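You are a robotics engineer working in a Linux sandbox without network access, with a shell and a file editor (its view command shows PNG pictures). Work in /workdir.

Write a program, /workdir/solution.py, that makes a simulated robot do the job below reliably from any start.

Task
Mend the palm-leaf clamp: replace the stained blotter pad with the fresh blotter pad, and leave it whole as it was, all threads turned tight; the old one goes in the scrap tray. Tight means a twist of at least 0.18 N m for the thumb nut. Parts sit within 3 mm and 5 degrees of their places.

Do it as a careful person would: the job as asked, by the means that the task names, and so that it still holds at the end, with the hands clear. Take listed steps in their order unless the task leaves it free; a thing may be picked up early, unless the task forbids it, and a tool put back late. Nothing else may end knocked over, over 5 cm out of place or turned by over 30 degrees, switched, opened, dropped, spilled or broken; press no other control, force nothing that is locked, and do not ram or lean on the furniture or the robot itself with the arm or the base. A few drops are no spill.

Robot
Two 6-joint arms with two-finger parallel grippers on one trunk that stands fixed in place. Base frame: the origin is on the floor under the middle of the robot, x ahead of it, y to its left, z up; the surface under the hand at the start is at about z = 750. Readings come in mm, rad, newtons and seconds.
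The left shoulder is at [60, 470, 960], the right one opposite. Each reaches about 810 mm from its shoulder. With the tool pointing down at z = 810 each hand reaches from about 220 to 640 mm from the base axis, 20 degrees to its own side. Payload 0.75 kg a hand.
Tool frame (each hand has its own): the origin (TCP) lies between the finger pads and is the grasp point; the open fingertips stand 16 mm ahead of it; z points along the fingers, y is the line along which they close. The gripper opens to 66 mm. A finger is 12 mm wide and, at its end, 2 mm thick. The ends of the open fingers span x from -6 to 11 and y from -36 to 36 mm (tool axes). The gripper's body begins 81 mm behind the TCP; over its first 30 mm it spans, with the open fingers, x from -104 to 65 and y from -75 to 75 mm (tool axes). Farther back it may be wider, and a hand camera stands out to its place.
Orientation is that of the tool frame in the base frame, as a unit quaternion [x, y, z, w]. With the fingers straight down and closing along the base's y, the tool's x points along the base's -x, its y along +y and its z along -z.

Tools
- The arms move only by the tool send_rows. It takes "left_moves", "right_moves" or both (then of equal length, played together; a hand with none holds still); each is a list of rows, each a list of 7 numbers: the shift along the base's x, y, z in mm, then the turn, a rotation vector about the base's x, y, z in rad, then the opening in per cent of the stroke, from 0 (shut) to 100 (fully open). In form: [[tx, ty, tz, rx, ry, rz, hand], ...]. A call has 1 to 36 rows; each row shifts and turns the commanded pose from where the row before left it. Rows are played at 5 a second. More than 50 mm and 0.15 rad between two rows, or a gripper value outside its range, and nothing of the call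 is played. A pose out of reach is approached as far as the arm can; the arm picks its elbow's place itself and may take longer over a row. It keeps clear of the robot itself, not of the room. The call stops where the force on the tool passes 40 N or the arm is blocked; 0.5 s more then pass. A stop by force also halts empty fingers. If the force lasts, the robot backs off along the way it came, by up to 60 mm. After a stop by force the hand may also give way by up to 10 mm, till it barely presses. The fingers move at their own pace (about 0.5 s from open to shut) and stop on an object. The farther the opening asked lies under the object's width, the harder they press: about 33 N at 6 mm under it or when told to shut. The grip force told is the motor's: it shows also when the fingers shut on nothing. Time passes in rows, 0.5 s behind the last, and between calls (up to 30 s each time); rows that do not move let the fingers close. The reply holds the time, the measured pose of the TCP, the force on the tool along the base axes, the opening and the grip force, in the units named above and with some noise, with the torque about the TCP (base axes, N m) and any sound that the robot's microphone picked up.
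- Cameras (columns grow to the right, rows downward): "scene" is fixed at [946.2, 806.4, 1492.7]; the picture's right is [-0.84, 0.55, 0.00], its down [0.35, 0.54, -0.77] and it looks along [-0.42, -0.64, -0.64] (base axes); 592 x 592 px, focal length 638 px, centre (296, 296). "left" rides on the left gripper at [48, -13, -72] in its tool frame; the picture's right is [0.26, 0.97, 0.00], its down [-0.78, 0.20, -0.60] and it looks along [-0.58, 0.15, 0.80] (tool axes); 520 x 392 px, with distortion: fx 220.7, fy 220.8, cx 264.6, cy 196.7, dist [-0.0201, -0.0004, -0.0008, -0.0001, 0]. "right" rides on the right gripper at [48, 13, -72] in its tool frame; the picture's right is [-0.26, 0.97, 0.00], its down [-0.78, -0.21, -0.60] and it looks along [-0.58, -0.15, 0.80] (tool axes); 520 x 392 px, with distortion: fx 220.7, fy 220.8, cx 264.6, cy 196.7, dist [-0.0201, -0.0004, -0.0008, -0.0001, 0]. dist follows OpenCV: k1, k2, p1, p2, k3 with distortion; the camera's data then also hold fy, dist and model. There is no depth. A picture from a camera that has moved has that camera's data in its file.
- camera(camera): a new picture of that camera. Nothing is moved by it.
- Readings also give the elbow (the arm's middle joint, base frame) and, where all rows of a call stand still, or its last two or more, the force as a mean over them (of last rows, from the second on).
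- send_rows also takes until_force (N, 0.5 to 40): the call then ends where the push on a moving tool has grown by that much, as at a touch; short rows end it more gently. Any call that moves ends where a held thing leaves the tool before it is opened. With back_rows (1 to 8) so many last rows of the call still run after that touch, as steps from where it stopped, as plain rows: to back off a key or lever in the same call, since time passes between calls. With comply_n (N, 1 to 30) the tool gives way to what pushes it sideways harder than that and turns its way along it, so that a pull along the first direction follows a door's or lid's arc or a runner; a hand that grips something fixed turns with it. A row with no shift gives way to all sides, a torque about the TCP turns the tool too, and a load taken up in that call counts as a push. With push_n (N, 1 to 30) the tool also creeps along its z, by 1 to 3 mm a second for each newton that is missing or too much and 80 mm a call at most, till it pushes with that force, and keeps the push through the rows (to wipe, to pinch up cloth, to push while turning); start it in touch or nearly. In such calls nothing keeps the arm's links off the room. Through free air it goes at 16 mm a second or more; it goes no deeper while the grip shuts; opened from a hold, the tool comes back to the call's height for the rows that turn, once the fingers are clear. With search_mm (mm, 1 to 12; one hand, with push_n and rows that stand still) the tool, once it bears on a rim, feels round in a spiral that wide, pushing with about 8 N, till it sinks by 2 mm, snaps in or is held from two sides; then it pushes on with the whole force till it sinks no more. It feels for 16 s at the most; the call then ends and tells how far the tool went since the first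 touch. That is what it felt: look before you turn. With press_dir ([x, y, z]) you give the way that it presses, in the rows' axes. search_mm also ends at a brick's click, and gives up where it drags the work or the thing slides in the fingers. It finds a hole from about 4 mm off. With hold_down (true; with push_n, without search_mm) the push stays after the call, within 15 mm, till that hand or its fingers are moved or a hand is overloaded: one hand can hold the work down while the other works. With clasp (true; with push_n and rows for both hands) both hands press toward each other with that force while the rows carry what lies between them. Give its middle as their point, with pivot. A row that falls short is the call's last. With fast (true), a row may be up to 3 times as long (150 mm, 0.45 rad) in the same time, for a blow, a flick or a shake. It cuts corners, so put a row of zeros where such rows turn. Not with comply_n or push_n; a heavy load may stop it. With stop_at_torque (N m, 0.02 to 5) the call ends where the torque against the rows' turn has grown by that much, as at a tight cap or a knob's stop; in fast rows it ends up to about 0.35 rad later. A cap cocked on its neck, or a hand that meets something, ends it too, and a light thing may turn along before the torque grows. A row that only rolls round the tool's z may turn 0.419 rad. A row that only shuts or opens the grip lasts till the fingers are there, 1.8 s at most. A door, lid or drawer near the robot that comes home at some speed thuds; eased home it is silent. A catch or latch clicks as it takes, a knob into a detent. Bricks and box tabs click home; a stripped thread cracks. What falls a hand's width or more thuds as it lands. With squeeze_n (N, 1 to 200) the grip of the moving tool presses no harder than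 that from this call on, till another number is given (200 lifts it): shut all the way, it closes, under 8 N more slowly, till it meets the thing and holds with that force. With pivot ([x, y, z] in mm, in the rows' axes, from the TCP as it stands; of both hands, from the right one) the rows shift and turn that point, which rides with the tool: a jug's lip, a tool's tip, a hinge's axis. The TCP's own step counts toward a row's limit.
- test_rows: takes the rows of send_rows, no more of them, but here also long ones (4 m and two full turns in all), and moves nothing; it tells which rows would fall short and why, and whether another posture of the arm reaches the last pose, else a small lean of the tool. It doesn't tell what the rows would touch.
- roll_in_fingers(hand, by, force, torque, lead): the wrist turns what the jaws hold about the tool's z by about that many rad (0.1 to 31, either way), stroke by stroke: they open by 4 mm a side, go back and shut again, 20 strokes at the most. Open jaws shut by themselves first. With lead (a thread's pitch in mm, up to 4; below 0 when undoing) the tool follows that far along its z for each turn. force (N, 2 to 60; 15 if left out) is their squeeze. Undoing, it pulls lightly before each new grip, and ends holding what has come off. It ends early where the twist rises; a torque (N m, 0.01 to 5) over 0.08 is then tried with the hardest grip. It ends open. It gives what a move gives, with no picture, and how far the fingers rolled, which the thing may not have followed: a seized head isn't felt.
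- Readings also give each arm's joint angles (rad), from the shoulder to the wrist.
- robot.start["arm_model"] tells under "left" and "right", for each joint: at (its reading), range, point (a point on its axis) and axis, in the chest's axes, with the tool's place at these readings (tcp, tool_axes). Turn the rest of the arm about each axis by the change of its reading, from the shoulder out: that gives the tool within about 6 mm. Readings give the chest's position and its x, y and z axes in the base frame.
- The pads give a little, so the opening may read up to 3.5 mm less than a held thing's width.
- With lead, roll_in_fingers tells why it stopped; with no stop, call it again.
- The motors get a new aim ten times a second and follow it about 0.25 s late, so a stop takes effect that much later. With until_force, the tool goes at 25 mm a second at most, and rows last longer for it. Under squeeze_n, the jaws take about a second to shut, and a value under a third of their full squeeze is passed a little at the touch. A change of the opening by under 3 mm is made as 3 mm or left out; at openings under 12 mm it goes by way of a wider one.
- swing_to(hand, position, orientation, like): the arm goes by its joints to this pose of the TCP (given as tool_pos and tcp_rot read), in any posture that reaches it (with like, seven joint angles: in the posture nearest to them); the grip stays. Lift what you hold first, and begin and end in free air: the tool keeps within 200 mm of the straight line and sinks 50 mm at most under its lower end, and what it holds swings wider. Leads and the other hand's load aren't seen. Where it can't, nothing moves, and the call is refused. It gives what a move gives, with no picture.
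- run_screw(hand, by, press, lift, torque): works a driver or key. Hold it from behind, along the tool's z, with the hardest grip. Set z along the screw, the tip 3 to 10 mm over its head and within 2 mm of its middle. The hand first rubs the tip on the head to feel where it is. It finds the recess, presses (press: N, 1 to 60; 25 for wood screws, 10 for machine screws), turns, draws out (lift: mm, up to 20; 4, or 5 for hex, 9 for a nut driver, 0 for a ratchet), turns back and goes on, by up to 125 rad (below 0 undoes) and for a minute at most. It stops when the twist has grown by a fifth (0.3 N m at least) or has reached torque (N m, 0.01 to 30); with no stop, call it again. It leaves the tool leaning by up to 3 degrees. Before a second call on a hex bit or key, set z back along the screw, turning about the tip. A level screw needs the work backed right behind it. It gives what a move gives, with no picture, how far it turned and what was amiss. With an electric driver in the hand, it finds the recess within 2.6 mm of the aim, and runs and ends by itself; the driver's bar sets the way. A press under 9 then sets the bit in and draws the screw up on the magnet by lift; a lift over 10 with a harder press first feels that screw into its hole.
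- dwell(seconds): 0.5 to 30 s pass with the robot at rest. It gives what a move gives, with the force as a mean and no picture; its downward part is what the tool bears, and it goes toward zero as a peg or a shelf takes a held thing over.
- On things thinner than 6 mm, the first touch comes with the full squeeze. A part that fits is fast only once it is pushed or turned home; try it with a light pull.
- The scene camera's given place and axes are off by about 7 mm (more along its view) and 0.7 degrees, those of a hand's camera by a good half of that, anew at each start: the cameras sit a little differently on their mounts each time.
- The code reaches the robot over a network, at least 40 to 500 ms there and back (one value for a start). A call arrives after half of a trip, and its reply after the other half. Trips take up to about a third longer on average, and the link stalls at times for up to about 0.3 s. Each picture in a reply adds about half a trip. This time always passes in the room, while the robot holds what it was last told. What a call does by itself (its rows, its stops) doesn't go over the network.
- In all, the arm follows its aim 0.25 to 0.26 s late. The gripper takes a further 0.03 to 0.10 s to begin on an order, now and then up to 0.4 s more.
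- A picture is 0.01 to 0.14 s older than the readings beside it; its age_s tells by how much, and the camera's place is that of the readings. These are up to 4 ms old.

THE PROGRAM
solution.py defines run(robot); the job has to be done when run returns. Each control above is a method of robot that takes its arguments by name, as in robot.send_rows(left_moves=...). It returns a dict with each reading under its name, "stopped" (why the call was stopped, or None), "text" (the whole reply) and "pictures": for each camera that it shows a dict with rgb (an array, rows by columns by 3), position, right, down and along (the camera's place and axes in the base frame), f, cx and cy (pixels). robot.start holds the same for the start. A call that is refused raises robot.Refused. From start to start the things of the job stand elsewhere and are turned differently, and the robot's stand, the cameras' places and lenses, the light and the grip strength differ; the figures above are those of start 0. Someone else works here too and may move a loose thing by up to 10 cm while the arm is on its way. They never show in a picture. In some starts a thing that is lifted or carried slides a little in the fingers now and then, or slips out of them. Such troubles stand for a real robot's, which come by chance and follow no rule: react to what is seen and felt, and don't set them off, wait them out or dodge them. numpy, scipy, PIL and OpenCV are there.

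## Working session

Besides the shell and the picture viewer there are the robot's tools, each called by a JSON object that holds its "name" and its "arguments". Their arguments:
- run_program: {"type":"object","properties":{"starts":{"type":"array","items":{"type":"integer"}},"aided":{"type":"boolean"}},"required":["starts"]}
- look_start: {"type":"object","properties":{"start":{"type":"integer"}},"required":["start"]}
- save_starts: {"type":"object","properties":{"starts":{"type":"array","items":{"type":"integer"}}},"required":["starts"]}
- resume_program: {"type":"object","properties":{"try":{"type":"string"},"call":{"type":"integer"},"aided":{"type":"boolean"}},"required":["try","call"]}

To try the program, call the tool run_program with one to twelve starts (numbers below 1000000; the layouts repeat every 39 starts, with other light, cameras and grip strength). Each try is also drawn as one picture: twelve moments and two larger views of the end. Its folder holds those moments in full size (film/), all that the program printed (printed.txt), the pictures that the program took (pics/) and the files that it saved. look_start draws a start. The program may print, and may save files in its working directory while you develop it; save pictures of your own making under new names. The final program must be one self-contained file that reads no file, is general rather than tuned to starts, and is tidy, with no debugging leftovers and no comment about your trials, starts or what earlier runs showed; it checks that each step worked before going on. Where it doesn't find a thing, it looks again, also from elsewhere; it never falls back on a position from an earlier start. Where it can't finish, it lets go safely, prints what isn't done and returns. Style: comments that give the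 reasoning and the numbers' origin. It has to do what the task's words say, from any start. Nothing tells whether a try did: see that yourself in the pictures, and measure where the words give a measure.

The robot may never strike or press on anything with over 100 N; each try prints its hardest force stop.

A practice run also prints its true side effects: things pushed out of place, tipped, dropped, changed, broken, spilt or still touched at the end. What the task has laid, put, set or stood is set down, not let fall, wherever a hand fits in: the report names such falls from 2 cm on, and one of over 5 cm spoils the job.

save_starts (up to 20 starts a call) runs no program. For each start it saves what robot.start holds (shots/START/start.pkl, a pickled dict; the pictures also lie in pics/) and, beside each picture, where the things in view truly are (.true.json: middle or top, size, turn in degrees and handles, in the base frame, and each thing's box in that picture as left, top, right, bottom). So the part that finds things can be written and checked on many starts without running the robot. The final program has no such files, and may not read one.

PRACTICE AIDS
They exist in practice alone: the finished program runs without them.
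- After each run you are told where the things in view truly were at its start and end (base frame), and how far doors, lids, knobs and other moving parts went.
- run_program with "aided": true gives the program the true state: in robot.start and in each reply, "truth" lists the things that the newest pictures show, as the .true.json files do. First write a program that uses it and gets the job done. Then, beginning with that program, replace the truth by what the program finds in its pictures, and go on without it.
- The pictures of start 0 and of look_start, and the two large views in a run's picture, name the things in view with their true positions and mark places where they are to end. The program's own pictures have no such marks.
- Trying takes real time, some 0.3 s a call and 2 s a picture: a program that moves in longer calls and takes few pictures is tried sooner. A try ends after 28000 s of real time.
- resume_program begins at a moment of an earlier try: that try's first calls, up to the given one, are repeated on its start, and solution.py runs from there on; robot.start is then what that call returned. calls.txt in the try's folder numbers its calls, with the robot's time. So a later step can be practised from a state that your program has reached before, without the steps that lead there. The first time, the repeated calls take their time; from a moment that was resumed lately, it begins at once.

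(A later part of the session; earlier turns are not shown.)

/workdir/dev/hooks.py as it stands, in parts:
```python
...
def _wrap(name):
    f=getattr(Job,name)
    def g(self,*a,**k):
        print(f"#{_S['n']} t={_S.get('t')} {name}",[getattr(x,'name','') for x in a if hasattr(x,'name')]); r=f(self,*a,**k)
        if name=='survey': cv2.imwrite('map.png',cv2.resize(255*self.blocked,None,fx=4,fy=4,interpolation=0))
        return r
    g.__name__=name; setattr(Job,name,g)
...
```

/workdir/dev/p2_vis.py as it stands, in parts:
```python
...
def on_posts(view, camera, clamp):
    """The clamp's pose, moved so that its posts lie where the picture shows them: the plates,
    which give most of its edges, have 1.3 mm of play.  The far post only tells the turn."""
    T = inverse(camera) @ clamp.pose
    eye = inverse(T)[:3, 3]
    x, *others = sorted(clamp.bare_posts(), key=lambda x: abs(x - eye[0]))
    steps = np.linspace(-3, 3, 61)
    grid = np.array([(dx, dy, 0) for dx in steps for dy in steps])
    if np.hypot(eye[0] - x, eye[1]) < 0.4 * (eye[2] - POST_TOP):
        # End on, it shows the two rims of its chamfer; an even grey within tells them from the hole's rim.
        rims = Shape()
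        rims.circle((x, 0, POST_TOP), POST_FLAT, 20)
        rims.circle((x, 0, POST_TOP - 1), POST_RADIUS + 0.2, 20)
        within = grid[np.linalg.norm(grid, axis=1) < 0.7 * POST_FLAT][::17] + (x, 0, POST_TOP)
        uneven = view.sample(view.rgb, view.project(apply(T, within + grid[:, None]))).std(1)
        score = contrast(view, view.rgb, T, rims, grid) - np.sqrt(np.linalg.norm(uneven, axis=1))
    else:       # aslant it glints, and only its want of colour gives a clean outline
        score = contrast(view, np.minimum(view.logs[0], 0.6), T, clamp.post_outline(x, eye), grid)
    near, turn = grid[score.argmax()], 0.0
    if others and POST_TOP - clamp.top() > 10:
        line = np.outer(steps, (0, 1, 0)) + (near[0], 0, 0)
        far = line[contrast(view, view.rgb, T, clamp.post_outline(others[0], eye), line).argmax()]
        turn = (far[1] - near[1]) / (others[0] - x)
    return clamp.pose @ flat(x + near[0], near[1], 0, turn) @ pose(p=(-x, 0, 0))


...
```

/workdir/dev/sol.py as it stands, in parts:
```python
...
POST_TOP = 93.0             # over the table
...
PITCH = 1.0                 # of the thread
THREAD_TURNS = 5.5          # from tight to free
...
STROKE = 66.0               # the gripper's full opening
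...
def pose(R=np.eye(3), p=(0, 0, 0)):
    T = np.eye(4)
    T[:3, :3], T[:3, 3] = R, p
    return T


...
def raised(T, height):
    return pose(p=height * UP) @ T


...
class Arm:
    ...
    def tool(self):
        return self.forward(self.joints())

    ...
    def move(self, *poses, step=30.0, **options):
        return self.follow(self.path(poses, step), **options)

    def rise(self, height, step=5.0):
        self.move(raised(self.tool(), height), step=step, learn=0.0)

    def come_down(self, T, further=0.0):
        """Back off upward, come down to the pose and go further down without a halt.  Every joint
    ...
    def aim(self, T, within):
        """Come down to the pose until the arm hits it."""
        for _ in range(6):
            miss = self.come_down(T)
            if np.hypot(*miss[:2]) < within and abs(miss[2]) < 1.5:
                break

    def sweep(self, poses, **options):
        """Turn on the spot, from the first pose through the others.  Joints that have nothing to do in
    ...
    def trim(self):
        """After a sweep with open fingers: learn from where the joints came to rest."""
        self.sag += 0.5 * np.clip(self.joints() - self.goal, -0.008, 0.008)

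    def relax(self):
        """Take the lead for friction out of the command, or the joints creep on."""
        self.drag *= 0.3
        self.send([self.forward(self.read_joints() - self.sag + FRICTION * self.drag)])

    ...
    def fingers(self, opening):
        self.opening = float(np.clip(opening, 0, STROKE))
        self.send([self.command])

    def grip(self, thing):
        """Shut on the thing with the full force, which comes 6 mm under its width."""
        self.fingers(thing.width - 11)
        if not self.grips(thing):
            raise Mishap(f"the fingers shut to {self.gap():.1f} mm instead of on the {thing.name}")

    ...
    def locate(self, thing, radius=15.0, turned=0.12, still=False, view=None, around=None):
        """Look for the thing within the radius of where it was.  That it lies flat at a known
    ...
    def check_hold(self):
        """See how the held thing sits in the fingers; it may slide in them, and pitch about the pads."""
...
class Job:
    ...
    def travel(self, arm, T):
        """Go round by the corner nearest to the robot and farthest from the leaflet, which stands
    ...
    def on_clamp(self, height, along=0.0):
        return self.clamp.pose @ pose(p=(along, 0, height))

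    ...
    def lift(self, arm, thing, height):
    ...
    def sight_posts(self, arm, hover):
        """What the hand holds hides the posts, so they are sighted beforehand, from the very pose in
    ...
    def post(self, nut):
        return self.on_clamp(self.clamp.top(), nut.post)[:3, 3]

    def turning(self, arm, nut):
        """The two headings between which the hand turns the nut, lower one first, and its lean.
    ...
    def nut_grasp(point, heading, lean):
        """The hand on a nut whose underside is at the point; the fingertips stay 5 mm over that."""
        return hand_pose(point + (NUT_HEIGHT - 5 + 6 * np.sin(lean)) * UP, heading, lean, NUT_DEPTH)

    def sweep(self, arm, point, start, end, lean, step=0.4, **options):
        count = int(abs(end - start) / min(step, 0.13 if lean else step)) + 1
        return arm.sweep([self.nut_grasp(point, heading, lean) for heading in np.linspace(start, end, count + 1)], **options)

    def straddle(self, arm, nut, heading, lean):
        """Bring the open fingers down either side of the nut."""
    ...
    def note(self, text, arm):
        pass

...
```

```bash
cd /workdir && cat dev/p4_job.py
```

```text
# ---------------------------------------------------------------- the job

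# Where a hand looks round from (x, y toward its own side, lean); high enough to pass over the leaflet.
LOOKOUTS = [(330, 130, 0.26), (250, 60, 0.0), (250, 280, 0.0), (420, 200, 0.26), (340, 300, 0.26), (330, 20, 0.26)]
LOOKOUT_HEIGHT = TABLE + 290
# The table in front of the robot, as a grid on which free room is sought.
GRID_X, GRID_Y = np.arange(150, 600, 5.0), np.arange(-450, 455, 5.0)
NUT_DEPTH = 11.0        # a nut is turned about the point this far ahead of the TCP, 5 mm under its top
TRIES = 6               # of each step


class Job:
    def __init__(self, robot):
        self.arms = [Arm(robot, "left"), Arm(robot, "right")]
        self.stained = Plate("stained pad", "green", 50, 10)
        self.fresh = Plate("fresh pad", "white", 50, 10)
        below = [Plate("bottom pad", "white", 50, 10), Plate("dark bundle", "wood", 50, 13)]
        above = [Plate("pale bundle", "yellow", 50, 13), Plate("top pad", "white", 50, 10),
                 Plate("board", "red", 54, 16)]
        self.nuts = [Nut("left nut", POST_AT), Nut("right nut", -POST_AT)]
        self.clamp = Clamp(below + [self.stained] + above, list(self.nuts))
        self.tray = Thing("scrap tray", "blue", *TRAY)
        self.loose = [self.fresh]       # the parts that lie about
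        self.pile = []                  # those of them that lie on each other, from the table up
        self.blocked = None             # the grid, with 1 where the table isn't bare
        self.active = None              # the arm that is out over the table
        self.worker = None              # the arm that handles the plates at the clamp
        self.steps = [("find the clamp, the tray and the fresh pad", self.survey)]
        self.steps += [(f"take the {nut.name} off", self.take_nut_off, nut) for nut in self.nuts]
        self.steps += [(f"take the {plate.name} off", self.pile_up, plate) for plate in above[::-1]]
        self.steps += [("put the stained pad into the scrap tray", self.scrap, self.stained)]
        self.steps += [(f"put the {plate.name} on", self.put_plate_on, plate) for plate in [self.fresh] + above]
        self.steps += [(f"screw the {nut.name} tight", self.put_nut_on, nut) for nut in self.nuts]
        self.steps += [("check the clamp", self.check)]

    # ---- getting about

    def nearest(self, point):
        """The arm whose shoulder is nearer; the left if it is a near thing."""
        return self.arms[0] if point[1] > -12 else self.arms[1]

    def other(self, arm):
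        return self.arms[arm is self.arms[0]]

    def park(self, arm):
        self.travel(arm, hand_pose((230, 330 * arm.side, TABLE + 240), arm.heading / 2))

    def clearance(self, arm, T):
        """The height of the TCP at which hand and load, placed as in T, pass over all that is known."""
        points = apply(T, [(x, y, TIP + 4) for x in (-50, 50) for y in (-55, 55)])
        points[:, 2] = T[2, 3] - TIP - 4
        if arm.held:
            points = np.vstack([points, apply(T @ arm.hold, arm.held.corners())])
        low, high = points.min(0) - 15, points.max(0) + 15
        top = TABLE + 15
        for thing in [self.clamp, self.tray] + self.loose:
            if thing.pose is not None:
                box = apply(thing.pose, thing.corners())
                if np.all(box.min(0)[:2] < high[:2]) and np.all(box.max(0)[:2] > low[:2]):
                    top = max(top, box[:, 2].max())
        return top + T[2, 3] - low[2]

    def travel(self, arm, T):
        """Go round by the corner nearest to the robot and farthest from the leaflet, which stands
        to the clamp's left.  A load is carried low, so that it wouldn't fall far.  Only one arm
        is out at a time; the other waits high up on its own side."""
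        if self.active not in (None, arm):
            self.park(self.active)
        self.active = arm
        A = arm.tool()
        route = np.array([A[:2, 3], np.minimum(A[:2, 3], T[:2, 3]), T[:2, 3]])
        marks = np.r_[0, np.cumsum(np.linalg.norm(np.diff(route, axis=0), axis=1) + 1e-6)]
        poses = []
        for share in np.linspace(0, 1, int(marks[-1] / 25) + 2):
            poses.append(between(A, T, share))
            poses[-1][:2, 3] = [np.interp(share * marks[-1], marks, route[:, k]) for k in (0, 1)]
        needed = [self.clearance(arm, P) for P in poses]
        for k, P in enumerate(poses):
            P[2, 3] = max(needed[max(k - 2, 0):k + 3]) if arm.held else max(*needed, A[2, 3], T[2, 3])
        poses[0][2, 3] = max(poses[0][2, 3], A[2, 3])
        if arm.adrift:
            arm.move(raised(poses[0], 10), learn=0.0)
            arm.swing(raised(poses[0], 10))
        arm.move(*poses, T)

    def lookout(self, arm, x, y, lean):
        self.travel(arm, hand_pose((x, y * arm.side, LOOKOUT_HEIGHT), 0.0, lean))
        return arm.view()

    # ---- finding things

    def search(self, thing, arms):
        """Look for the thing from one lookout after the other."""
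        for arm in arms:
            spots = LOOKOUTS
            if thing.pose is not None:
                spots = sorted(spots, key=lambda s: np.hypot(s[0] + 400 * s[2] - thing.pose[0, 3],
                                                             s[1] * arm.side - thing.pose[1, 3]))
            for x, y, lean in spots:
                view = self.lookout(arm, x, y, lean)
                if arm.locate(thing, 250, np.pi / 2, view=view, around=(x + 50 + 300 * lean, y * arm.side)):
                    return
        raise Failure(f"the {thing.name} can't be found")

    def calibrate(self, arm):
        """Views of the clamp from different sides tell the errors of all the arm's joints."""
        for k, (back, aside, height, heading) in enumerate([(60, 30, 210, 0.0), (70, 70, 170, 0.7), (0, 60, 165, 1.0)]):
            point = self.clamp.pose[:3, 3] + (-back, min(aside, 30) if arm.side > 0 else -aside - 30, height)
            self.travel(arm, hand_pose(point, heading * arm.heading))
            arm.locate(self.clamp, 60, 0.2, still=k > 0)

    def survey(self):
        for arm in self.arms:
            first = arm.view(arm.robot.start["pictures"][arm.name])
            arm.swing(hand_pose((260, 250 * arm.side, LOOKOUT_HEIGHT), 0.0, 0.1))
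            arm.mount = find_mount([first, arm.view()], arm.given_mount)
        self.search(self.clamp, self.arms)
        self.worker = self.nearest(self.clamp.pose[:3, 3])
        self.calibrate(self.worker)
        views = [(self.worker, self.lookout(self.worker, *spot)) for spot in LOOKOUTS[1:3]]
        helper, measured = self.other(self.worker), self.clamp.pose
        for spot in (LOOKOUTS[5], LOOKOUTS[1], LOOKOUTS[0]):
            views.append((helper, self.lookout(helper, *spot)))
            helper.locate(self.clamp, 80, 0.25, still=True, view=views[-1][1])
        self.clamp.pose = measured
        for thing in (self.tray, self.fresh):
            self.search(thing, self.arms[::-1])
        bare = np.max([view.from_above("wood", arm.camera(view), GRID_X, GRID_Y, TABLE) for arm, view in views], 0)
        blocked = cv2.morphologyEx((bare <= 0).astype("u1"), cv2.MORPH_OPEN, np.ones((2, 2)))    # knots and glints
        # The robot's own stand is tall, and the hand widens upward: keep 20 mm more from the near side.
        self.blocked = cv2.dilate(blocked, np.ones((1, 5)), anchor=(4, 0))

    def free_spot(self, thing, wish, arms, reserved=()):
        """Room for the thing and the fingers: nearest to the wish (from the clamp's middle), in easy
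        reach of these arms, and so far in front of the clamp that the gripper's body clears it."""
        x, y = np.meshgrid(GRID_X, GRID_Y)
        half = np.array([thing.width, thing.length]) / 2
        crowding = cv2.blur(self.blocked.astype("f4"), tuple(2 * ((half + (22, 12)) // 5).astype(int) + 1))
        wish = self.clamp.pose[:2, 3] + wish
        cost = np.hypot(x - wish[0], y - wish[1]) + 1e5 * crowding
        boxes = [apply(other.pose, other.corners())[:, :2] for other in self.loose + [self.tray] if other is not thing]
        for P in reserved:      # a plate with more room round it, and the fingers at its middle
            boxes += [P[:2, 3] + np.outer((-1, 1), size) for size in ((31, 131), (45, 32))]
        for box in boxes:
            low, high = box.min(0) - half - (8, 18), box.max(0) + half + (8, 18)
            cost[(x > low[0]) & (x < high[0]) & (y > low[1]) & (y < high[1])] += 2e3
        cost[x > self.clamp.pose[0, 3] - 92] = np.inf
        for arm in arms:
            reach = np.hypot(x - arm.shoulder[0], y - arm.shoulder[1])
            cost[(reach > EASY_REACH - 15) | (reach < 260)] = np.inf
        best = np.unravel_index(cost.argmin(), cost.shape)
        if cost[best] > 1900:
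            raise Failure(f"there is no room on the table for the {thing.name}")
        return flat(x[best], y[best], TABLE, np.pi / 2)

    def passing_spot(self, plate):
        """Where both arms reach."""
        return self.free_spot(plate, (-165, -45 * self.worker.side - self.clamp.pose[1, 3]), self.arms)

    def pile_spot(self, plate):
        return self.free_spot(plate, (-165, 100 * self.worker.side), [self.worker], [self.passing_spot(plate)])

    def see(self, arm, thing):
        """Look at a thing from where the hand stands; if it isn't there, look round for it."""
        if not (arm.locate(thing) or arm.locate(thing, 130, np.pi / 2)):
            raise Mishap(f"the {thing.name} isn't where it was")

    def close_in(self, arm, thing, hover, within):
        """Bring the hand to hover(), which depends on the thing's pose, looking again at each stage."""
        for attempt in range(6):
            near = attempt > 0 and np.linalg.norm(arm.tool()[:2, 3] - hover()[:2, 3]) < 15
            if near:
                arm.aim(hover(), within)
            else:
                self.travel(arm, raised(hover(), 45))
            self.see(arm, thing)
            miss = arm.tool()[:3, 3] - hover()[:3, 3]
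            if near and np.hypot(*miss[:2]) < 2 * within and abs(miss[2]) < 2.5:
                return
        raise Mishap(f"the hand doesn't come to rest over the {thing.name}")

    # ---- plates

    def on_clamp(self, height, along=0.0):
        return self.clamp.pose @ pose(p=(along, 0, height))

    def plate_grasp(self, arm, P):
        """Where the hand takes a plate that lies at P, or None if that is out of reach.  It grips 20 mm
        from the middle, where its camera sees both holes; farther off it grips nearer the end and leans.
        The fingertips stay 3.5 mm over what the plate lies on; leaning, their corner dips by 9 mm x sine."""
        heading = yaw_of(P) + np.pi * np.round((0.85 * arm.heading - yaw_of(P)) / np.pi)
        for offset, most, reach in [(20, 0, 588), (20, 0.3, 580), (40, 0.5, 580), (60, 0.6, 585), (85, 0.7, 592)]:
            point = P[:3, 3] - offset * np.array([np.cos(heading), np.sin(heading), 0])
            G = arm.leaning(point + 3.5 * UP, heading, TIP, most, reach)
            if G is not None:
                return raised(G, 9 * np.hypot(*G[:2, 2]))
        return None

    def placing(self, arm, P):
        """The hand's pose that puts what it holds at P, which way round suits the arm."""
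        options = [P @ flat(0, 0, 0, turn) @ inverse(arm.hold) for turn in (0, np.pi)]
        return max(options, key=lambda T: arm.side * T[1, 0])

    def take_plate(self, arm, plate):
        stacked = plate in self.clamp.plates
        gap = plate.height + 1.0        # hovering so, the fingertips are 4.5 mm over the plate

        def hover():
            G = self.plate_grasp(arm, self.on_clamp(self.clamp.top() - plate.height) if stacked else plate.pose)
            if G is None:
                raise Mishap(f"the {plate.name} is out of the {arm.name} arm's reach")
            return raised(G, gap)

        self.close_in(arm, self.clamp if stacked else plate, hover, 1.0)
        for _ in range(3):
            if abs(arm.come_down(hover(), gap)[2]) < 1.8:
                break
            arm.aim(hover(), 1.0)
        else:
            raise Mishap(f"the fingers don't get down beside the {plate.name}")
        arm.relax()
        arm.grip(plate)
        if stacked:
            plate.pose = self.on_clamp(self.clamp.top() - plate.height)
        self.lift(arm, plate, TABLE + POST_TOP + 16 - plate.pose[2, 3] if stacked else 25)

    def lift(self, arm, thing, height):
        for group in (self.clamp.plates, self.clamp.nuts, self.loose, self.pile):
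            if thing in group:
                group.remove(thing)
        arm.held, arm.hold = thing, inverse(arm.tool()) @ thing.pose
        arm.hold[1, 3] = 0.0        # the fingers centre it
        arm.rise(height)
        arm.check_hold()

    def let_go(self, arm):
        thing, P = arm.held, arm.held_pose()
        arm.relax()
        arm.fingers(thing.width + 16)
        arm.held = None
        arm.rise(45, 10.0)
        arm.fingers(STROKE)
        return P

    def set_down(self, arm, P, mark=None):
        """Lay the held thing at P, or at P in the frame of a mark that is looked at on the way."""
        thing, gap = arm.held, mark.height + 3 if mark else 12.0

        def hover():
            return raised(self.placing(arm, P if mark is None else mark.pose @ P), gap)

        if mark:    # from straight above the load would hide it
            self.travel(arm, pose(p=(-100, 0, 15)) @ hover())
            self.see(arm, mark)
        self.travel(arm, raised(hover(), 15))
        arm.check_hold()
        arm.aim(hover(), 1.5)
        if mark:
            self.see(arm, mark)
        arm.come_down(hover(), gap + 1.0)
        thing.rest = (P if mark is None else mark.pose @ P)[2, 3]
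        P = self.let_go(arm)
        thing.pose = flat(P[0, 3], P[1, 3], thing.rest, yaw_of(P))
        self.loose.append(thing)
        self.see(arm, thing)

    def bring_near(self, arm, plate):
        """A plate that this arm can't take with an upright hand is passed to it by the other arm."""
        other = self.other(arm)
        if arm.held is plate:
            return
        if other.held is not plate:
            P = self.clamp.pose if plate in self.clamp.plates else plate.pose
            G = self.plate_grasp(arm, P)
            if (G is not None and G[2, 2] < -0.9999) or self.nearest(P[:3, 3]) is arm:
                return
            self.take_plate(other, plate)
        self.set_down(other, self.passing_spot(plate))

    def fetch(self, arm, plate):
        self.bring_near(arm, plate)
        if arm.held is not plate:
            self.take_plate(arm, plate)

    def sight_posts(self, arm, hover):
        """What the hand holds hides the posts, so they are sighted beforehand, from the very pose in
        which it will be put on.  Gives the arm's joint errors as they are there."""
        last = None
        for attempt in range(5):
            if attempt == 0:
                self.travel(arm, raised(hover(), 30))
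            else:
                arm.move(raised(hover(), 8), hover(), step=8.0)
            view = arm.view()
            if not arm.locate(self.clamp, view=view):
                self.see(arm, self.clamp)
                continue
            self.clamp.pose = on_posts(view, arm.camera(view), self.clamp)
            read = arm.forward(view.joints) @ inverse(arm.forward(view.joints + arm.error)) @ self.clamp.pose
            posts = apply(read, [(x, 0, POST_TOP) for x in self.clamp.bare_posts()])
            if last is not None and np.abs(posts - last)[:, :2].max() < 1.0:
                return arm.error.copy()
            last = posts
        raise Mishap("the posts aren't seen clearly")

    def holes_height(self, arm):
        """How high the underside of the held plate is at the higher of its holes, over the table."""
        return apply(inverse(self.clamp.pose) @ arm.held_pose(), [(-POST_AT, 0, 0), (POST_AT, 0, 0)])[:, 2].max()

    def put_on_posts(self, arm, plate):
        """The chamfers catch a plate that is within 1.8 mm.  If it lands on the posts' tops all the same,
        aims 1.3 mm to each side are tried."""
        def target(height, offset=(0, 0)):
            return self.placing(arm, self.on_clamp(height) @ pose(p=(*offset, 0)))

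        self.travel(arm, target(POST_TOP + 20))
        ring = [(1.3 * np.cos(a), 1.3 * np.sin(a)) for a in 2 * np.pi / 3 * np.array([0, 1, 2, 0.5, 1.5, 2.5])]
        for offset in [(0, 0), (0, 0)] + ring:
            arm.check_hold()
            arm.aim(target(POST_TOP + 4, offset), 0.5)
            arm.come_down(target(POST_TOP + 4, offset), 10.0)
            arm.check_hold()
            if self.holes_height(arm) < POST_TOP - 2.5:
                break
            arm.rise(18)
        else:
            raise Mishap(f"the {plate.name} doesn't go onto the posts")
        seat = self.clamp.top()
        for extra in (1.0, 5.0):
            arm.move(target(seat - extra, offset), step=4.0, learn=0.0)
            arm.check_hold()
            if self.holes_height(arm) < seat + 4:
                break
        self.let_go(arm)
        self.clamp.plates.append(plate)
        self.see(arm, self.clamp)

    # ---- nuts

    def post(self, nut):
        return self.on_clamp(self.clamp.top(), nut.post)[:3, 3]

    def turning(self, arm, nut):
        """The two headings between which the hand turns the nut, lower one first, and its lean.
        Upright it rolls by half turns.  At a far post it leans outward, which holds for a quarter turn."""
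        point = self.post(nut) + (NUT_HEIGHT + 5) * UP
        if arm.leaning(point, arm.heading, NUT_DEPTH, 0.0) is not None:
            return arm.heading - np.pi / 2, arm.heading + np.pi / 2, 0.0
        outward = np.arctan2(*(point - arm.shoulder)[1::-1])
        T = arm.leaning(point, outward + np.pi / 4, NUT_DEPTH, 0.6, EASY_REACH + 4)
        if T is None:
            raise Failure(f"the {nut.name} is out of reach")
        return outward - np.pi / 4, outward + np.pi / 4, np.arccos(-T[2, 2])

    @staticmethod
    def nut_grasp(point, heading, lean):
        """The hand on a nut whose underside is at the point; the fingertips stay 5 mm over that."""
        return hand_pose(point + (NUT_HEIGHT - 5 + 6 * np.sin(lean)) * UP, heading, lean, NUT_DEPTH)

    def sweep(self, arm, point, start, end, lean, step=0.4, **options):
        count = int(abs(end - start) / min(step, 0.13 if lean else step)) + 1
        return arm.sweep([self.nut_grasp(point, heading, lean) for heading in np.linspace(start, end, count + 1)], **options)

    def straddle(self, arm, nut, heading, lean):
        """Bring the open fingers down either side of the nut."""
        def hover():
            return raised(self.nut_grasp(nut.pose[:3, 3], heading, lean), 6)

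        self.close_in(arm, nut, hover, 0.7)
        arm.come_down(hover(), 6)
        arm.relax()

    def unscrew(self, arm, nut):
        low, high, lean = self.turning(arm, nut)
        nut.pose = pose(p=self.post(nut))
        nut.rest = nut.pose[2, 3]
        self.straddle(arm, nut, low, lean)
        point, turns, due = nut.pose[:3, 3].copy(), 0.0, THREAD_TURNS + 0.49
        while turns < THREAD_TURNS + 4:
            arm.grip(nut)
            self.sweep(arm, point, low, high, lean)
            turns += (high - low) / (2 * np.pi)
            point[2] = min(point[2] + PITCH * (high - low) / (2 * np.pi), nut.rest + THREAD_TURNS * PITCH)
            if turns > due:
                before = arm.tool()[2, 3]
                arm.rise(8, 3.0)
                if arm.tool()[2, 3] - before > 4.5:
                    nut.pose = pose(p=point + (arm.tool()[2, 3] - before) * UP)
                    return self.lift(arm, nut, 12)
                due = turns + 0.99
            arm.fingers(nut.width + 22)
            self.sweep(arm, point, high, low, lean)
            arm.trim()
            if round(turns, 2) % 1 == 0 and arm.locate(nut):
                point = nut.pose[:3, 3].copy()
        raise Mishap(f"the {nut.name} doesn't come off")

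    def screw_on(self, arm, nut):
        low, high, lean = self.turning(arm, nut)

        def over_post():
            return self.nut_grasp(self.on_clamp(POST_TOP + 4, nut.post)[:3, 3], high, lean)

        error = self.sight_posts(arm, over_post)
        self.straddle(arm, nut, arm.heading, lean)
        arm.grip(nut)
        self.lift(arm, nut, 25)
        arm.error = error
        self.travel(arm, raised(over_post(), 15))
        arm.check_hold()
        T = over_post()
        T[:3, 3] += self.on_clamp(POST_TOP + 4, nut.post)[:3, 3] - (T @ arm.hold)[:3, 3]
        arm.aim(T, 0.5)
        arm.come_down(T, 7.0)
        self.note("nut down", arm)
        point = self.on_clamp(POST_TOP - 2.5, nut.post)[:3, 3]
        turns = 0.0
        while turns < THREAD_TURNS + 3:
            stopped = self.sweep(arm, point, high, low, lean, 0.4 if turns < 4 else 0.1, may_stop=True, stop_at_torque=0.3)
            self.note(f"screwed {turns}", arm)
            if stopped:
                break
            turns += (high - low) / (2 * np.pi)
            point[2] = max(point[2] - PITCH * (high - low) / (2 * np.pi), self.post(nut)[2])
            arm.fingers(nut.width + 22)
            arm.held = None
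            self.sweep(arm, point, low, high, lean)
            arm.trim()
            nut.pose, nut.rest = pose(p=point), point[2]
            if round(turns, 2) % 1 == 0 and arm.locate(nut):
                point = nut.pose[:3, 3].copy()
            arm.grip(nut)
        arm.fingers(STROKE)
        arm.held = None
        self.clamp.nuts.append(nut)
        arm.rise(25)

    def note(self, text, arm):
        pass

    # ---- the steps; each goes on from wherever a mishap has left things

    def take_nut_off(self, nut):
        arm = self.nearest(self.post(nut))
        if nut in self.clamp.nuts:
            self.unscrew(arm, nut)
        if arm.held is nut:
            lanes = [self.passing_spot(self.fresh), self.pile_spot(self.fresh)]
            spot = self.free_spot(nut, (-100, 60 * arm.side), [arm], lanes)
            spot[:3, :3] = rot((arm.heading - yaw_of(arm.tool()) + np.pi + yaw_of(arm.held_pose())) * UP)
            self.set_down(arm, spot)

    def pile_up(self, plate):
        self.fetch(self.worker, plate)
        top = self.pile[-1] if self.pile else None
        self.set_down(self.worker, raised(top.pose, top.height) if top else self.pile_spot(plate))
        self.pile.append(plate)

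    def scrap(self, plate):
        arm = self.nearest(self.tray.pose[:3, 3])
        self.fetch(arm, plate)
        self.set_down(arm, pose(p=(0, 0, TRAY_FLOOR)), self.tray)

    def put_plate_on(self, plate):
        arm = self.worker
        self.bring_near(arm, plate)
        if arm.held is not plate:
            error = self.sight_posts(arm, lambda: self.plate_grasp(arm, self.on_clamp(POST_TOP + 4)))
            self.take_plate(arm, plate)
            arm.error = error
        self.put_on_posts(arm, plate)

    def put_nut_on(self, nut):
        self.screw_on(self.nearest(self.post(nut)), nut)

    def check(self):
        self.park(self.active)

    def attempt(self, step, *things):
        step(*things)

    def work(self):
        while self.steps:
            self.attempt(*self.steps[0][1:])
            self.steps.pop(0)


def run(robot):
    Job(robot).work()
```

```bash
cd /workdir && cat dev/hooks.py dev/build.sh dev/res.sh dev/rp.py dev/pp.py dev/pics.py dev/t1.py; ls runs runs/020*
```

```text
# ======== DEV HOOKS
import pickle as _pk, copy as _cp, time as _tm, os as _os
np.set_printoptions(precision=2,suppress=True,linewidth=200)
_LOG=[]; _S=dict(truth=None,n=0,match=None,job=None,pic=None)
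_NAMES={'clamp':'clamp bed','stained pad':'stained blotter pad','fresh pad':'fresh blotter pad','top pad':'blotter pad','pale bundle':'pale leaf bundle','board':'clamp board','scrap tray':'scrap tray','left nut':'thumb nut','right nut':'thumb nut'}
class _Rob:
    def __init__(s,r): s.r=r; s.start=r.start; s.Refused=r.Refused
    def __getattr__(s,n):
        def f(**k):
            d=getattr(s.r,n)(**k); _S['n']+=1
            if n=='camera':
                _S['truth']=d.get('truth'); p=dict(d['pictures'][k['camera']]); p['rgb']=cv2.imencode('.png',p['rgb'])[1]; _S['pic']=p
            else: _S['t']=d.get('t')
            if d.get('stopped'): print('   STOP',d['stopped'][:200])
            for l in d.get('text','').split('\n'):
                if 'sound' in l or 'heard' in l: print('   SOUND',l[:200])
            return d
        return f
def _true(thing,near=None):
    c=[t for t in _S['truth'] or [] if t['name']==_NAMES.get(thing.name)]
    if not c: return None
    if near is not None: c.sort(key=lambda t:np.linalg.norm(np.array(t['centre'])-near))
    return c[0]
def _tt(thing,near):
    t=_true(thing,near); return '' if t is None else f"true {t['centre']} {t['yaw']} {t['tilt']}"
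_match=match
def match(*a):
    r=_match(*a); _S['match'].append((int(r[2]),round(float(r[3]),2))); return r
def _arm(a): return {k:_cp.deepcopy(v) for k,v in a.__dict__.items() if k not in('robot','reply')}
_locate=Arm.locate
def locate(self,thing,radius=15.,turned=.12,still=False,view=None,around=None):
    view=view or self.view(); _S['match']=[]; st=_pk.dumps((self,thing)); t0=_tm.process_time(); old=thing.pose
    ok=_locate(self,thing,radius,turned,still,view,around)
    _LOG.append(dict(kind='locate',n=_S['n'],pic=_S['pic'],state=st,args=(radius,turned,still),around=around,ok=ok,truth=_S['truth'],gap=view.gap,joints=view.joints,pose=thing.pose))
    P=thing.pose
    print(f"  #{_S['n']} see {self.name[0]} {thing.name}",'still' if still else '',_S['match'],'OK' if ok else 'FAIL',
      *([] if P is None else [P[:3,3].round(1),round(np.degrees(yaw_of(P)),1)]),_tt(thing,None if P is None else P[:3,3]),'err',np.degrees(self.error).round(2),f'{_tm.process_time()-t0:.1f}s')
    return ok
Arm.locate=locate
_check=Arm.check_hold
def check_hold(self):
    _S['match']=[]; st=_pk.dumps((self,self.held)); H=self.hold
    try: _check(self)
    finally:
        _LOG.append(dict(kind='hold',n=_S['n'],pic=_S['pic'],state=st,truth=_S['truth'],gap=self.gap(),joints=self.read_joints(),hold=self.hold))
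        x=untwist(inverse(H)@self.hold); P=self.held_pose(); c=apply(P,(0,0,self.held.height/2))
        print(f"  #{_S['n']} hold {self.held.name}",_S['match'],'gap',self.gap(),'moved',x[:3].round(1),np.degrees(x[3:]).round(1),'at',c.round(1),'tilt',np.degrees(P[:2,2]).round(1),_tt(self.held,c))
Arm.check_hold=check_hold
_cd=Arm.come_down
def come_down(self,T,further=0.):
    m=_cd(self,T,further); print(f"     down {further:.0f}",m.round(1),np.degrees(rotvec(self.tool()[:3,:3]@T[:3,:3].T)).round(1),'F',self.reply[self.name+'_ft_force'],'r',int(self.stretch(T))); return m
Arm.come_down=come_down
_sw=Arm.sweep
def sweep(self,poses,**o):
    r=_sw(self,poses,**o); T=self.tool()
    print('     sweep',(T[:3,3]-poses[-1][:3,3]).round(1),np.degrees(rotvec(T[:3,:3]@poses[-1][:3,:3].T)).round(1),'F',self.reply[self.name+'_ft_force'],'Mz',self.reply[self.name+'_moment'][2],'gap',self.gap()); return r
Arm.sweep=sweep
def _gs(self):
    d=dict(self.__dict__); d.pop('robot',None); d['reply']={k:v for k,v in d['reply'].items() if k not in('pictures','truth','text','arm_model')}; return d
Arm.__getstate__=_gs
def _note(self,text,arm):
    arm.robot.camera(camera=arm.name); print('   NOTE',text,arm.tool()[:3,3].round(1),[(t['centre'],t['yaw'],t['tilt']) for t in _S['truth'] or [] if t['name'] in('thumb nut','clamp bed')])
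Job.note=_note
def _wrap(name):
    f=getattr(Job,name)
    def g(self,*a,**k):
        print(f"#{_S['n']} t={_S.get('t')} {name}",[getattr(x,'name','') for x in a if hasattr(x,'name')]); r=f(self,*a,**k)
        if name=='survey': cv2.imwrite('map.png',cv2.resize(255*self.blocked,None,fx=4,fy=4,interpolation=0))
        return r
    g.__name__=name; setattr(Job,name,g)
for _n in 'survey search calibrate take_plate set_down sight_posts put_on_posts unscrew screw_on recover'.split():
    if hasattr(Job,_n): _wrap(_n)
_att=Job.attempt
def attempt(self,step,*things):
    print(f"=== #{_S['n']} t={_S.get('t')} STEP",self.steps[0][0]); _pk.dump((self,_S['n']),open(f"ck_{_S['n']}.pkl",'wb')); _att(self,step,*things)
Job.attempt=attempt
_op=on_posts
def on_posts(view,camera,clamp):
    P=_op(view,camera,clamp); print('     posts',(untwist(inverse(clamp.pose)@P)[[0,1,5]]*[1,1,57.3]).round(2),P[:2,3].round(1),round(np.degrees(yaw_of(P)),2)); return P
_CK=None
def _run(robot,orig=run):
    if _CK is None: return orig(robot)
    import base64,zlib
    job,_S['n']=_pk.loads(zlib.decompress(base64.b64decode(_CK)))
    for a in job.arms: a.robot=robot
    _patch(job); job.work()
def _patch(job): pass
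def run(robot):
    import sys,types
    m=types.ModuleType('sol'); m.__dict__.update(globals()); sys.modules['sol']=m
    for c in (Arm,Thing,Plate,Nut,Clamp,Job,View): c.__module__='sol'
    try: _run(_Rob(robot))
    finally: _pk.dump(_LOG,open('log.pkl','wb')); print('END',_S.get('t'))
#!/bin/bash
cd /workdir
cat dev/p1_geo.py dev/p2_vis.py dev/p3_arm.py dev/p4_job.py > dev/sol.py
if [ "$1" = final ]; then cp dev/sol.py solution.py; else cat dev/sol.py dev/hooks.py $1 > solution.py; fi
python -c "import ast;ast.parse(open('solution.py').read())"
#!/bin/bash
# res.sh RUN N [extra.py]: solution.py that goes on from checkpoint ck_N.pkl of that run
cd /workdir
python - <<P > /tmp/ck.py
import glob,zlib,base64
f=glob.glob('/workdir/runs/$1*/ck_$2.pkl')[0]
print('_CK='+repr(base64.b64encode(zlib.compress(open(f,'rb').read())).decode()))
P
[ -n "$3" ] && cat $3 >> /tmp/ck.py
dev/build.sh /tmp/ck.py
"""Replay of logged sightings with the present dev/sol.py.  rp.py RUN cols scale n1 n2 ... (no n: all, text only)"""
import sys,glob,pickle,cv2,numpy as np
sys.path.insert(0,'/workdir/dev')
import sol
from sol import *
from mont import mont
np.set_printoptions(precision=2,suppress=True,linewidth=200)
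def load(run):
    return pickle.load(open(glob.glob('/workdir/runs/'+run+'*')[0]+'/log.pkl','rb'))
def picture(e):
    p=dict(e['pic']); p['rgb']=cv2.imdecode(p['rgb'],1); return p
def setup(e):
    arm,thing=pickle.loads(e['state'])
    view=View(picture(e),e['joints'],e['gap'])
    for side in (-1, 1):
        view.cover(apply(inverse(arm.mount), (FINGER_HULL + (0, view.gap / 2, 0)) * (1, side, 1)))
    return arm,thing,view
M=[]
_m=sol.match
def match(view,thing,place,x,prior,*a,**k):
    r=_m(view,thing,place,x,prior,*a,**k); M.append((place(x),place(r[0]),int(r[2]),round(float(r[3]),2))); return r
sol.match=match
def draw(view,thing,Ts,k=2,colour=False):
    im=view.rgb[...,::-1].astype('u1')
    if colour: im=cv2.cvtColor((255*view.colour(thing.face()[0])).astype('u1'),8)
    im=cv2.resize(im,None,fx=k,fy=k,interpolation=cv2.INTER_CUBIC)
    for T,c in Ts:
        eye=inverse(T)[:3,3]; p=thing.shape(eye).seen_from(eye)[0]; p=apply(T,p); p=p[view.shows(p)]
        for u in (view.project(p)+.5)*k-.5: cv2.circle(im,tuple((u*4).round().astype(int)),3,c,-1,cv2.LINE_AA,2)
    return im
def replay(e):
    arm,thing,view=setup(e); M.clear()
    if e['kind']=='locate':
        ok=arm.locate(thing,*e['args'],view=view,around=e['around']); P=thing.pose
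    else:
        arm.view=lambda:view
        try: arm.check_hold(); ok=True
        except Mishap: ok=False
        P=arm.held_pose()
    return arm,thing,view,ok,P
if __name__=='__main__':
    log=load(sys.argv[1]); want=[a for a in sys.argv[4:]]; ims=[]
    for e in log:
        if want and str(e['n']) not in want and str(e['n'])+'c' not in want: continue
        arm,thing,view,ok,P=replay(e)
        print(e['n'],e['kind'],thing.name,ok,[m[2:] for m in M],*([] if P is None else [P[:3,3].round(1),round(np.degrees(yaw_of(P)),1)]))
        if want:
            Ts=[(M[0][1],(0,255,0) if ok else (0,0,255))] if M else []
            if ok and thing.name=='clamp' and thing.bare_posts():
                P2=on_posts(view,arm.camera(view),thing); print('   posts',untwist(inverse(thing.pose)@P2)[[0,1,5]]*[1,1,57.3],P2[:2,3]); Ts=[(inverse(arm.camera(view))@P2,(0,255,0))]
            im=draw(view,thing,Ts); cv2.putText(im,str(e['n']),(5,30),0,1,(0,255,255),2); ims.append(im)
            if str(e['n'])+'c' in want: ims.append(draw(view,thing,Ts,colour=True))
    if want: mont(ims,int(sys.argv[2]),'/workdir/v/a.png',float(sys.argv[3])/2)
"""pp.py RUN n...: zoomed post sightings"""
import sys; sys.path.insert(0,'/workdir/dev')
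from rp import *
ims=[]
for spec in sys.argv[1:]:
  run,ns=spec.split(':'); log={e['n']:e for e in load(run)}
  for n in map(int,ns.split(',')):
    a,t,v,ok,P=replay(log[n]); P2=on_posts(v,a.camera(v),t); T=inverse(a.camera(v))@P2; eye=inverse(T)[:3,3]
    print(run,n,ok,untwist(inverse(P)@P2)[[0,1,5]]*[1,1,57.3],P2[:2,3])
    for x in sorted(t.bare_posts(),key=lambda x:abs(x-eye[0])):
        c=v.project(apply(T,(x,0,90))).astype(int)
        if not(0<c[0]<520 and 0<c[1]<392): continue
        im=np.pad(picture(log[n])['rgb'][...,::-1],((30,30),(30,30),(0,0)))[c[1]:c[1]+60,c[0]:c[0]+60]
        im=cv2.resize(im,None,fx=4,fy=4,interpolation=cv2.INTER_CUBIC)
        for u in (v.project(apply(T,t.post_outline(x,eye).seen_from(eye)[0]))-c+30.5)*4-.5: cv2.circle(im,tuple((u*4).round().astype(int)),4,(0,255,0),-1,cv2.LINE_AA,2)
        cv2.putText(im,f'{run}:{n}',(3,15),0,.5,(0,255,255),1); ims.append(im)
mont(ims,7,'/workdir/v/a.png')
"""pics.py RUN cols scale [call numbers...] -> v/a.png (pictures of a run, labelled by camera-call number)"""
import sys,glob,cv2,re
sys.path.insert(0,'/workdir/dev')
from mont import mont
run=glob.glob('/workdir/runs/'+sys.argv[1]+'*')[0]; cols=int(sys.argv[2]); sc=float(sys.argv[3]); want=[int(a) for a in sys.argv[4:]]
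fs=[f for f in sorted(glob.glob(run+'/pics/*.png'),key=lambda f:int(f.split('/')[-1].split('_')[0])) if not f.split('/')[-1].startswith('000')]
calls=[int(l.split()[0]) for l in open(run+'/calls.txt') if l.strip().endswith('camera')]
calls=calls[len(calls)-len(fs):] if len(calls)>=len(fs) else calls
ims=[]
for c,f in zip(calls,fs):
    if want and c not in want: continue
    im=cv2.imread(f); cv2.putText(im,f'{c} {f.split("_")[-1][0]}',(3,18),0,.6,(0,255,255),2); ims.append(im)
mont(ims,cols,'/workdir/v/a.png',sc)
import sys,pickle,json,time; sys.path.insert(0,'/workdir/dev')
from sol import *
np.set_printoptions(precision=2,suppress=True,linewidth=200)
class R: pass
for s in range(0,39):
    r=R(); r.start=pickle.load(open(f'/workdir/shots/{s}/start.pkl','rb')); j=Job(r); out=[]
    for arm,things in zip(j.arms,([j.clamp],[j.tray,j.fresh])):
        p=r.start['pictures'][arm.name]; arm.mount=find_mount([arm.view(p)],arm.given_mount); v=arm.view(p)
        for t in things:
            t0=time.time(); ok=arm.locate(t,250,np.pi/2,view=v,around=(450,150*arm.side))
            out.append((t.name[:5],ok and t.pose[:2,3].round().tolist(),ok and round(np.degrees(yaw_of(t.pose))),round(time.time()-t0,1)))
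        out.append(np.degrees(rotvec(arm.tool()[:3,:3]@arm.reading()[:3,:3].T)).round(1))
    print(s,*out)
runs:
003_start0
004_start0
004_start1
005_start0
006_start0
007_start0
008_start0
009_start0
010_start0
011_start0
012_start0
013_start0
014_start0
015_start0
016_start0
017_start0
018_start0
019_start0
020_start0

runs/020_start0:
calls.txt
ck_327.pkl
ck_375.pkl
ck_403.pkl
ck_430.pkl
ck_461.pkl
film
film.png
log.pkl
pics
printed.txt
solution.py
```

```bash
cd /workdir && sed -i 's/< 0.4 \* (eye\[2\] - POST_TOP):/< 0.3 * (eye[2] - POST_TOP):/' dev/p2_vis.py && dev/build.sh && grep -n "sight_posts\|posts \[" -A0 runs/020_start0/printed.txt | head -40; sed -n '/STEP screw the left/,$p' runs/020_start0/printed.txt | head -70
```

```text
15:#347 t=737.5 sight_posts ['left']
--
17:     posts [-0.1  -0.75  0.22] [402.1  64.4] 90.56
--
19:     posts [ 0.   -0.85  0.4 ] [402.   63.8] 90.77
--
26:#361 t=766.9 put_on_posts ['left', 'fresh pad']
--
36:#375 t=792.9 sight_posts ['left']
--
38:     posts [-0.9  -1.2  -0.26] [401.7  64.1] 90.41
--
40:     posts [-0.9  -1.25 -0.31] [401.4  63.8] 90.43
--
48:#389 t=818.2 put_on_posts ['left', 'pale bundle']
--
58:#403 t=844.7 sight_posts ['left']
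--
60:     posts [ 0.3  -1.05 -0.22] [400.9  64.1] 90.45
--
62:     posts [ 0.3  -1.4  -0.35] [401.5  63.8] 90.37
--
70:#417 t=869.7 put_on_posts ['left', 'top pad']
--
79:#430 t=893.5 sight_posts ['left']
--
81:     posts [-0.5  -1.15 -0.31] [400.9  63.5] 90.35
--
83:     posts [-0.7  -1.1  -0.09] [401.   63.2] 90.61
--
91:#444 t=918.3 put_on_posts ['left', 'board']
--
105:#461 t=951.3 sight_posts ['left']
--
107:     posts [-0.7  2.7  0. ] [398.7  61.5] 90.88
--
109:     posts [-1.1  2.9  0. ] [398.5  61.8] 90.93
=== #461 t=951.3 STEP screw the left nut tight
#461 t=951.3 screw_on ['left', 'left nut']
#461 t=951.3 sight_posts ['left']
  #463 see l clamp  [(315, 0.8)] OK [401.4  62.2 750. ] 90.9 true [410.0, 66.0, 797.0] -90.0 0 err [ 0.55  0.12 -0.47  0.34  1.57  0.11] 0.6s
     posts [-0.7  2.7  0. ] [398.7  61.5] 90.88
  #465 see l clamp  [(308, 0.81)] OK [401.3  63.  750. ] 90.9 true [410.0, 66.0, 797.0] -90.0 0 err [ 0.55  0.07 -0.44  0.44  1.69  0.1 ] 0.5s
     posts [-1.1  2.9  0. ] [398.5  61.8] 90.93
  #467 see l left nut  [(60, 1.0)] OK [302.  125.4 752. ] -89.3 true [311.0, 127.0, 758.0] 157.0 0 err [ 0.55  0.08 -0.44  0.43  1.69  0.1 ] 0.0s
     down 0 [ 1.2 -1.4 -1.3] [ 0.  -0.  -0.2] F [0.7, -0.6, 2.6] r 421
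     down 0 [0.4 0.4 0.2] [-0.1  0.1  0. ] F [0.9, -1.9, 4.2] r 421
  #470 see l left nut  [(60, 1.0)] OK [302.7 125.3 751.3] -89.3 true [311.0, 127.0, 758.0] 157.0 0 err [ 0.55  0.09 -0.44  0.43  1.69  0.1 ] 0.0s
     down 6 [-0.  -0.3 -0.7] [0.2 0.3 0.2] F [0.0, -0.7, 3.2] r 421
  #475 hold left nut [(36, 0.9)] gap 25.1 moved [ 1.1 -0.   0. ] [ 0.   0.2 -0. ] at [302.7 123.7 783.6] tilt [-0.1 -0.3] true [311.0, 126.0, 783.0] 158.0 0
  #477 hold left nut [(34, 0.85)] gap 25.1 moved [ 0.3  0.1 -0.6] [-0.   0.1  0. ] at [398.9 126.9 870. ] tilt [ 0.2 -0.6] true [407.0, 131.0, 868.0] -113.0 1
     down 0 [-1.   1.  -1.7] [ 0.2  0.1 -0. ] F [-0.6, -0.3, 2.8] r 492
     down 0 [ 0.1 -1.1 -0. ] [0.1 0.1 0.1] F [0.1, -0.5, 1.0] r 492
     down 0 [-0.6  1.1 -0.5] [-0.1 -0.1  0.1] F [0.4, 0.2, 3.4] r 492
     down 0 [-0.  -0.8  0.5] [ 0.1 -0.1  0.2] F [-0.2, 0.8, 1.7] r 492
     down 0 [0.9 0.3 0.3] [-0.2  0.2 -0.1] F [1.5, -0.4, 3.2] r 492
     down 0 [ 1.1 -0.1 -0.9] [ 0.1 -0.1  0.1] F [1.3, -1.2, 3.0] r 492
     down 7 [ 0.3 -1.3  3.8] [-0.3 -0.1 -0. ] F [2.0, -1.0, 13.7] r 492
   NOTE nut down [396.6 125.4 865.6] [([406.0, 130.0, 851.0], -113.0, 2), ([316.0, 82.0, 758.0], -158.0, 0), ([410.0, 66.0, 797.0], -90.0, 0)]
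     sweep [ 0.4 -1.   3.4] [-0.1 -0.5  0.3] F [2.4, -3.3, 3.0] Mz 0.0 gap 25.1
   NOTE screwed 0.0 [397.8 125.8 865.8] [([405.0, 130.0, 851.0], 67.0, 1), ([316.0, 82.0, 758.0], -158.0, 0), ([410.0, 66.0, 797.0], -90.0, 0)]
     sweep [ 0.  -2.   3.7] [-0.5 -0.3 -0.3] F [2.5, -3.0, 0.4] Mz -0.01 gap 50.2
     sweep [7.  4.7 3.9] [-0.2 -0.9  0.8] F [0.5, 1.7, 2.2] Mz -0.02 gap 25.4
   NOTE screwed 0.5 [404.4 131.5 865.9] [([418.0, 136.0, 849.0], -107.0, 30), ([316.0, 82.0, 758.0], -158.0, 0), ([410.0, 66.0, 797.0], -90.0, 0)]
     sweep [0.3 0.1 4.1] [-0.2 -0.2 -0.2] F [-3.1, 2.1, 1.4] Mz 0.02 gap 49.2
  #495 see l left nut  [(19, 0.32), (19, 0.32)] FAIL [397.4 126.8 839.5] 0.0 true [408.0, 144.0, 848.0] -57.0 52 err [ 0.55  0.07 -0.44  0.44  1.69  0.1 ] 0.1s
END 1025.2
Traceback (most recent call last):
  File "solution.py", line 1369, in run
    try: _run(_Rob(robot))
         ~~~~^^^^^^^^^^^^^
  File "solution.py", line 1363, in _run
    _patch(job); job.work()
                 ~~~~~~~~^^
  File "solution.py", line 1271, in work
    self.attempt(*self.steps[0][1:])
    ~~~~~~~~~~~~^^^^^^^^^^^^^^^^^^^^
  File "solution.py", line 1352, in attempt
    print(f"=== #{_S['n']} t={_S.get('t')} STEP",self.steps[0][0]); _pk.dump((self,_S['n']),open(f"ck_{_S['n']}.pkl",'wb')); _att(self,step,*things)
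                                                                                                                             ~~~~^^^^^^^^^^^^^^^^^^^
  File "solution.py", line 1267, in attempt
    step(*things)
    ~~~~^^^^^^^^^
  File "solution.py", line 1261, in put_nut_on
    self.screw_on(self.nearest(self.post(nut)), nut)
    ~~~~~~~~~~~~~^^^^^^^^^^^^^^^^^^^^^^^^^^^^^^^^^^^
  File "solution.py", line 1344, in g
    print(f"#{_S['n']} t={_S.get('t')} {name}",[getattr(x,'name','') for x in a if hasattr(x,'name')]); r=f(self,*a,**k)
                                                                                                          ~^^^^^^^^^^^^^
  File "solution.py", line 1219, in screw_on
    arm.grip(nut)
    ~~~~~~~~^^^^^
  File "solution.py", line 715, in grip
    raise Mishap(f"the fingers shut to {self.gap():.1f} mm instead of on the {thing.name}")
<run_path>.Mishap: the fingers shut to 16.2 mm instead of on the left nut
```

```bash
cd /workdir && python dev/pp.py 020:463,465,432,434 
```

```text
020 463 True [-0.3 -0.4  0. ] [401.87  61.89]
020 465 True [-0.4 -0.6  0. ] [401.98  62.08]
020 432 True [-0.5  -1.05 -0.22] [400.79  63.54]
020 434 True [-0.5  -1.15 -0.13] [401.04  63.41]
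```

View /workdir/v/a.png

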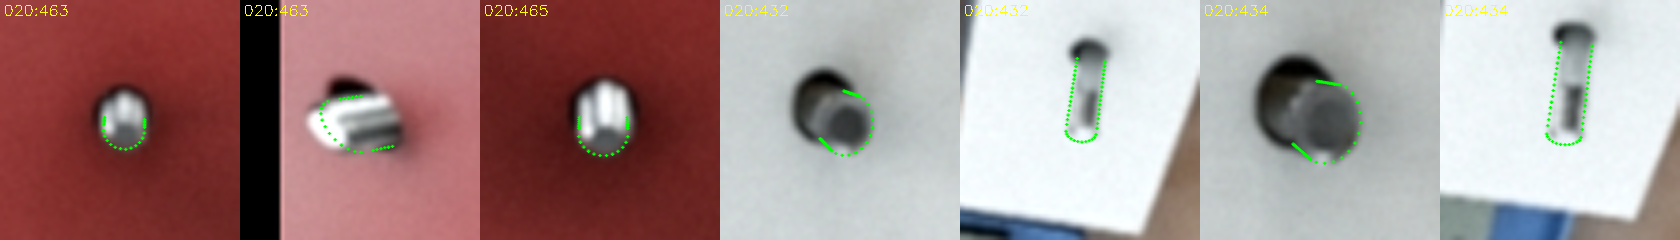

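```bash
cd /workdir && cat > dev/x1.py <<'E'
def screw_on(self, arm, nut):
    low, high, lean = self.turning(arm, nut)

    def over_post():
        return self.nut_grasp(self.on_clamp(POST_TOP + 4, nut.post)[:3, 3], high, lean)

    error = self.sight_posts(arm, over_post)
    self.straddle(arm, nut, arm.heading, lean)
    arm.grip(nut)
    self.lift(arm, nut, 25)
    arm.error = error
    self.travel(arm, raised(over_post(), 15))
    for k in range(4):
        arm.check_hold()
        T = over_post()
        shift = self.on_clamp(POST_TOP + 4, nut.post)[:3, 3] - (T @ arm.hold)[:3, 3]
        T[:3, 3] += shift
        arm.aim(T, 0.5)
        arm.come_down(T, 7.0)
        self.note("nut down", arm)
        point = self.on_clamp(POST_TOP - 2.5, nut.post)[:3, 3]
        self.sweep(arm, point, high, low, lean)
        self.note("first", arm)
        before = arm.tool()
        arm.rise(6, 3.0)
        print('   PULL', arm.tool()[:3,3]-before[:3,3], arm.reply[arm.name+'_ft_force'])
        self.note("pulled", arm)
        if arm.tool()[2, 3] - before[2,3] < 3:
            break
        arm.rise(10)
        arm.move(raised(over_post(), 10))
    else:
        return
    arm.move(before, learn=0.0)
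    arm.relax()
    turns = (high - low) / (2 * np.pi)
    point = self.on_clamp(POST_TOP - 1, nut.post)[:3, 3]
    while turns < THREAD_TURNS + 3:
        point[2] = max(point[2] - PITCH * (high - low) / (2 * np.pi), self.post(nut)[2])
        arm.fingers(nut.width + 22)
        arm.held = None
        self.sweep(arm, point, low, high, lean)
        arm.trim()
        nut.pose, nut.rest = pose(p=point), point[2]
        if round(turns, 2) % 1 == 0 and arm.locate(nut):
            point = nut.pose[:3, 3].copy()
        arm.grip(nut)
        if turns < 4.4:
            stopped = self.sweep(arm, point, high, low, lean, 0.4, may_stop=True, stop_at_torque=0.25)
        elif nut.post > 0:
            hs = np.linspace(high, low, 17)
            for a, b in zip(hs, hs[1:]):
                stopped = self.sweep(arm, point, a, b, lean, 0.1, may_stop=True)
                if abs(arm.reply[arm.name+'_moment'][2]) > 0.45:
                    stopped = True
                if stopped: break
        else:
            stopped = self.sweep(arm, point, high, low, lean, 0.06, may_stop=True, stop_at_torque=0.25)
        self.note(f"screwed {turns}", arm)
        if stopped:
            print(arm.reply['text'][:1500])
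            break
        turns += (high - low) / (2 * np.pi)
    arm.fingers(STROKE)
    arm.held = None
    self.clamp.nuts.append(nut)
    arm.rise(25)
Job.screw_on=screw_on; _wrap('screw_on')
E
dev/res.sh 020 461 dev/x1.py
```

```text
(no output)
```

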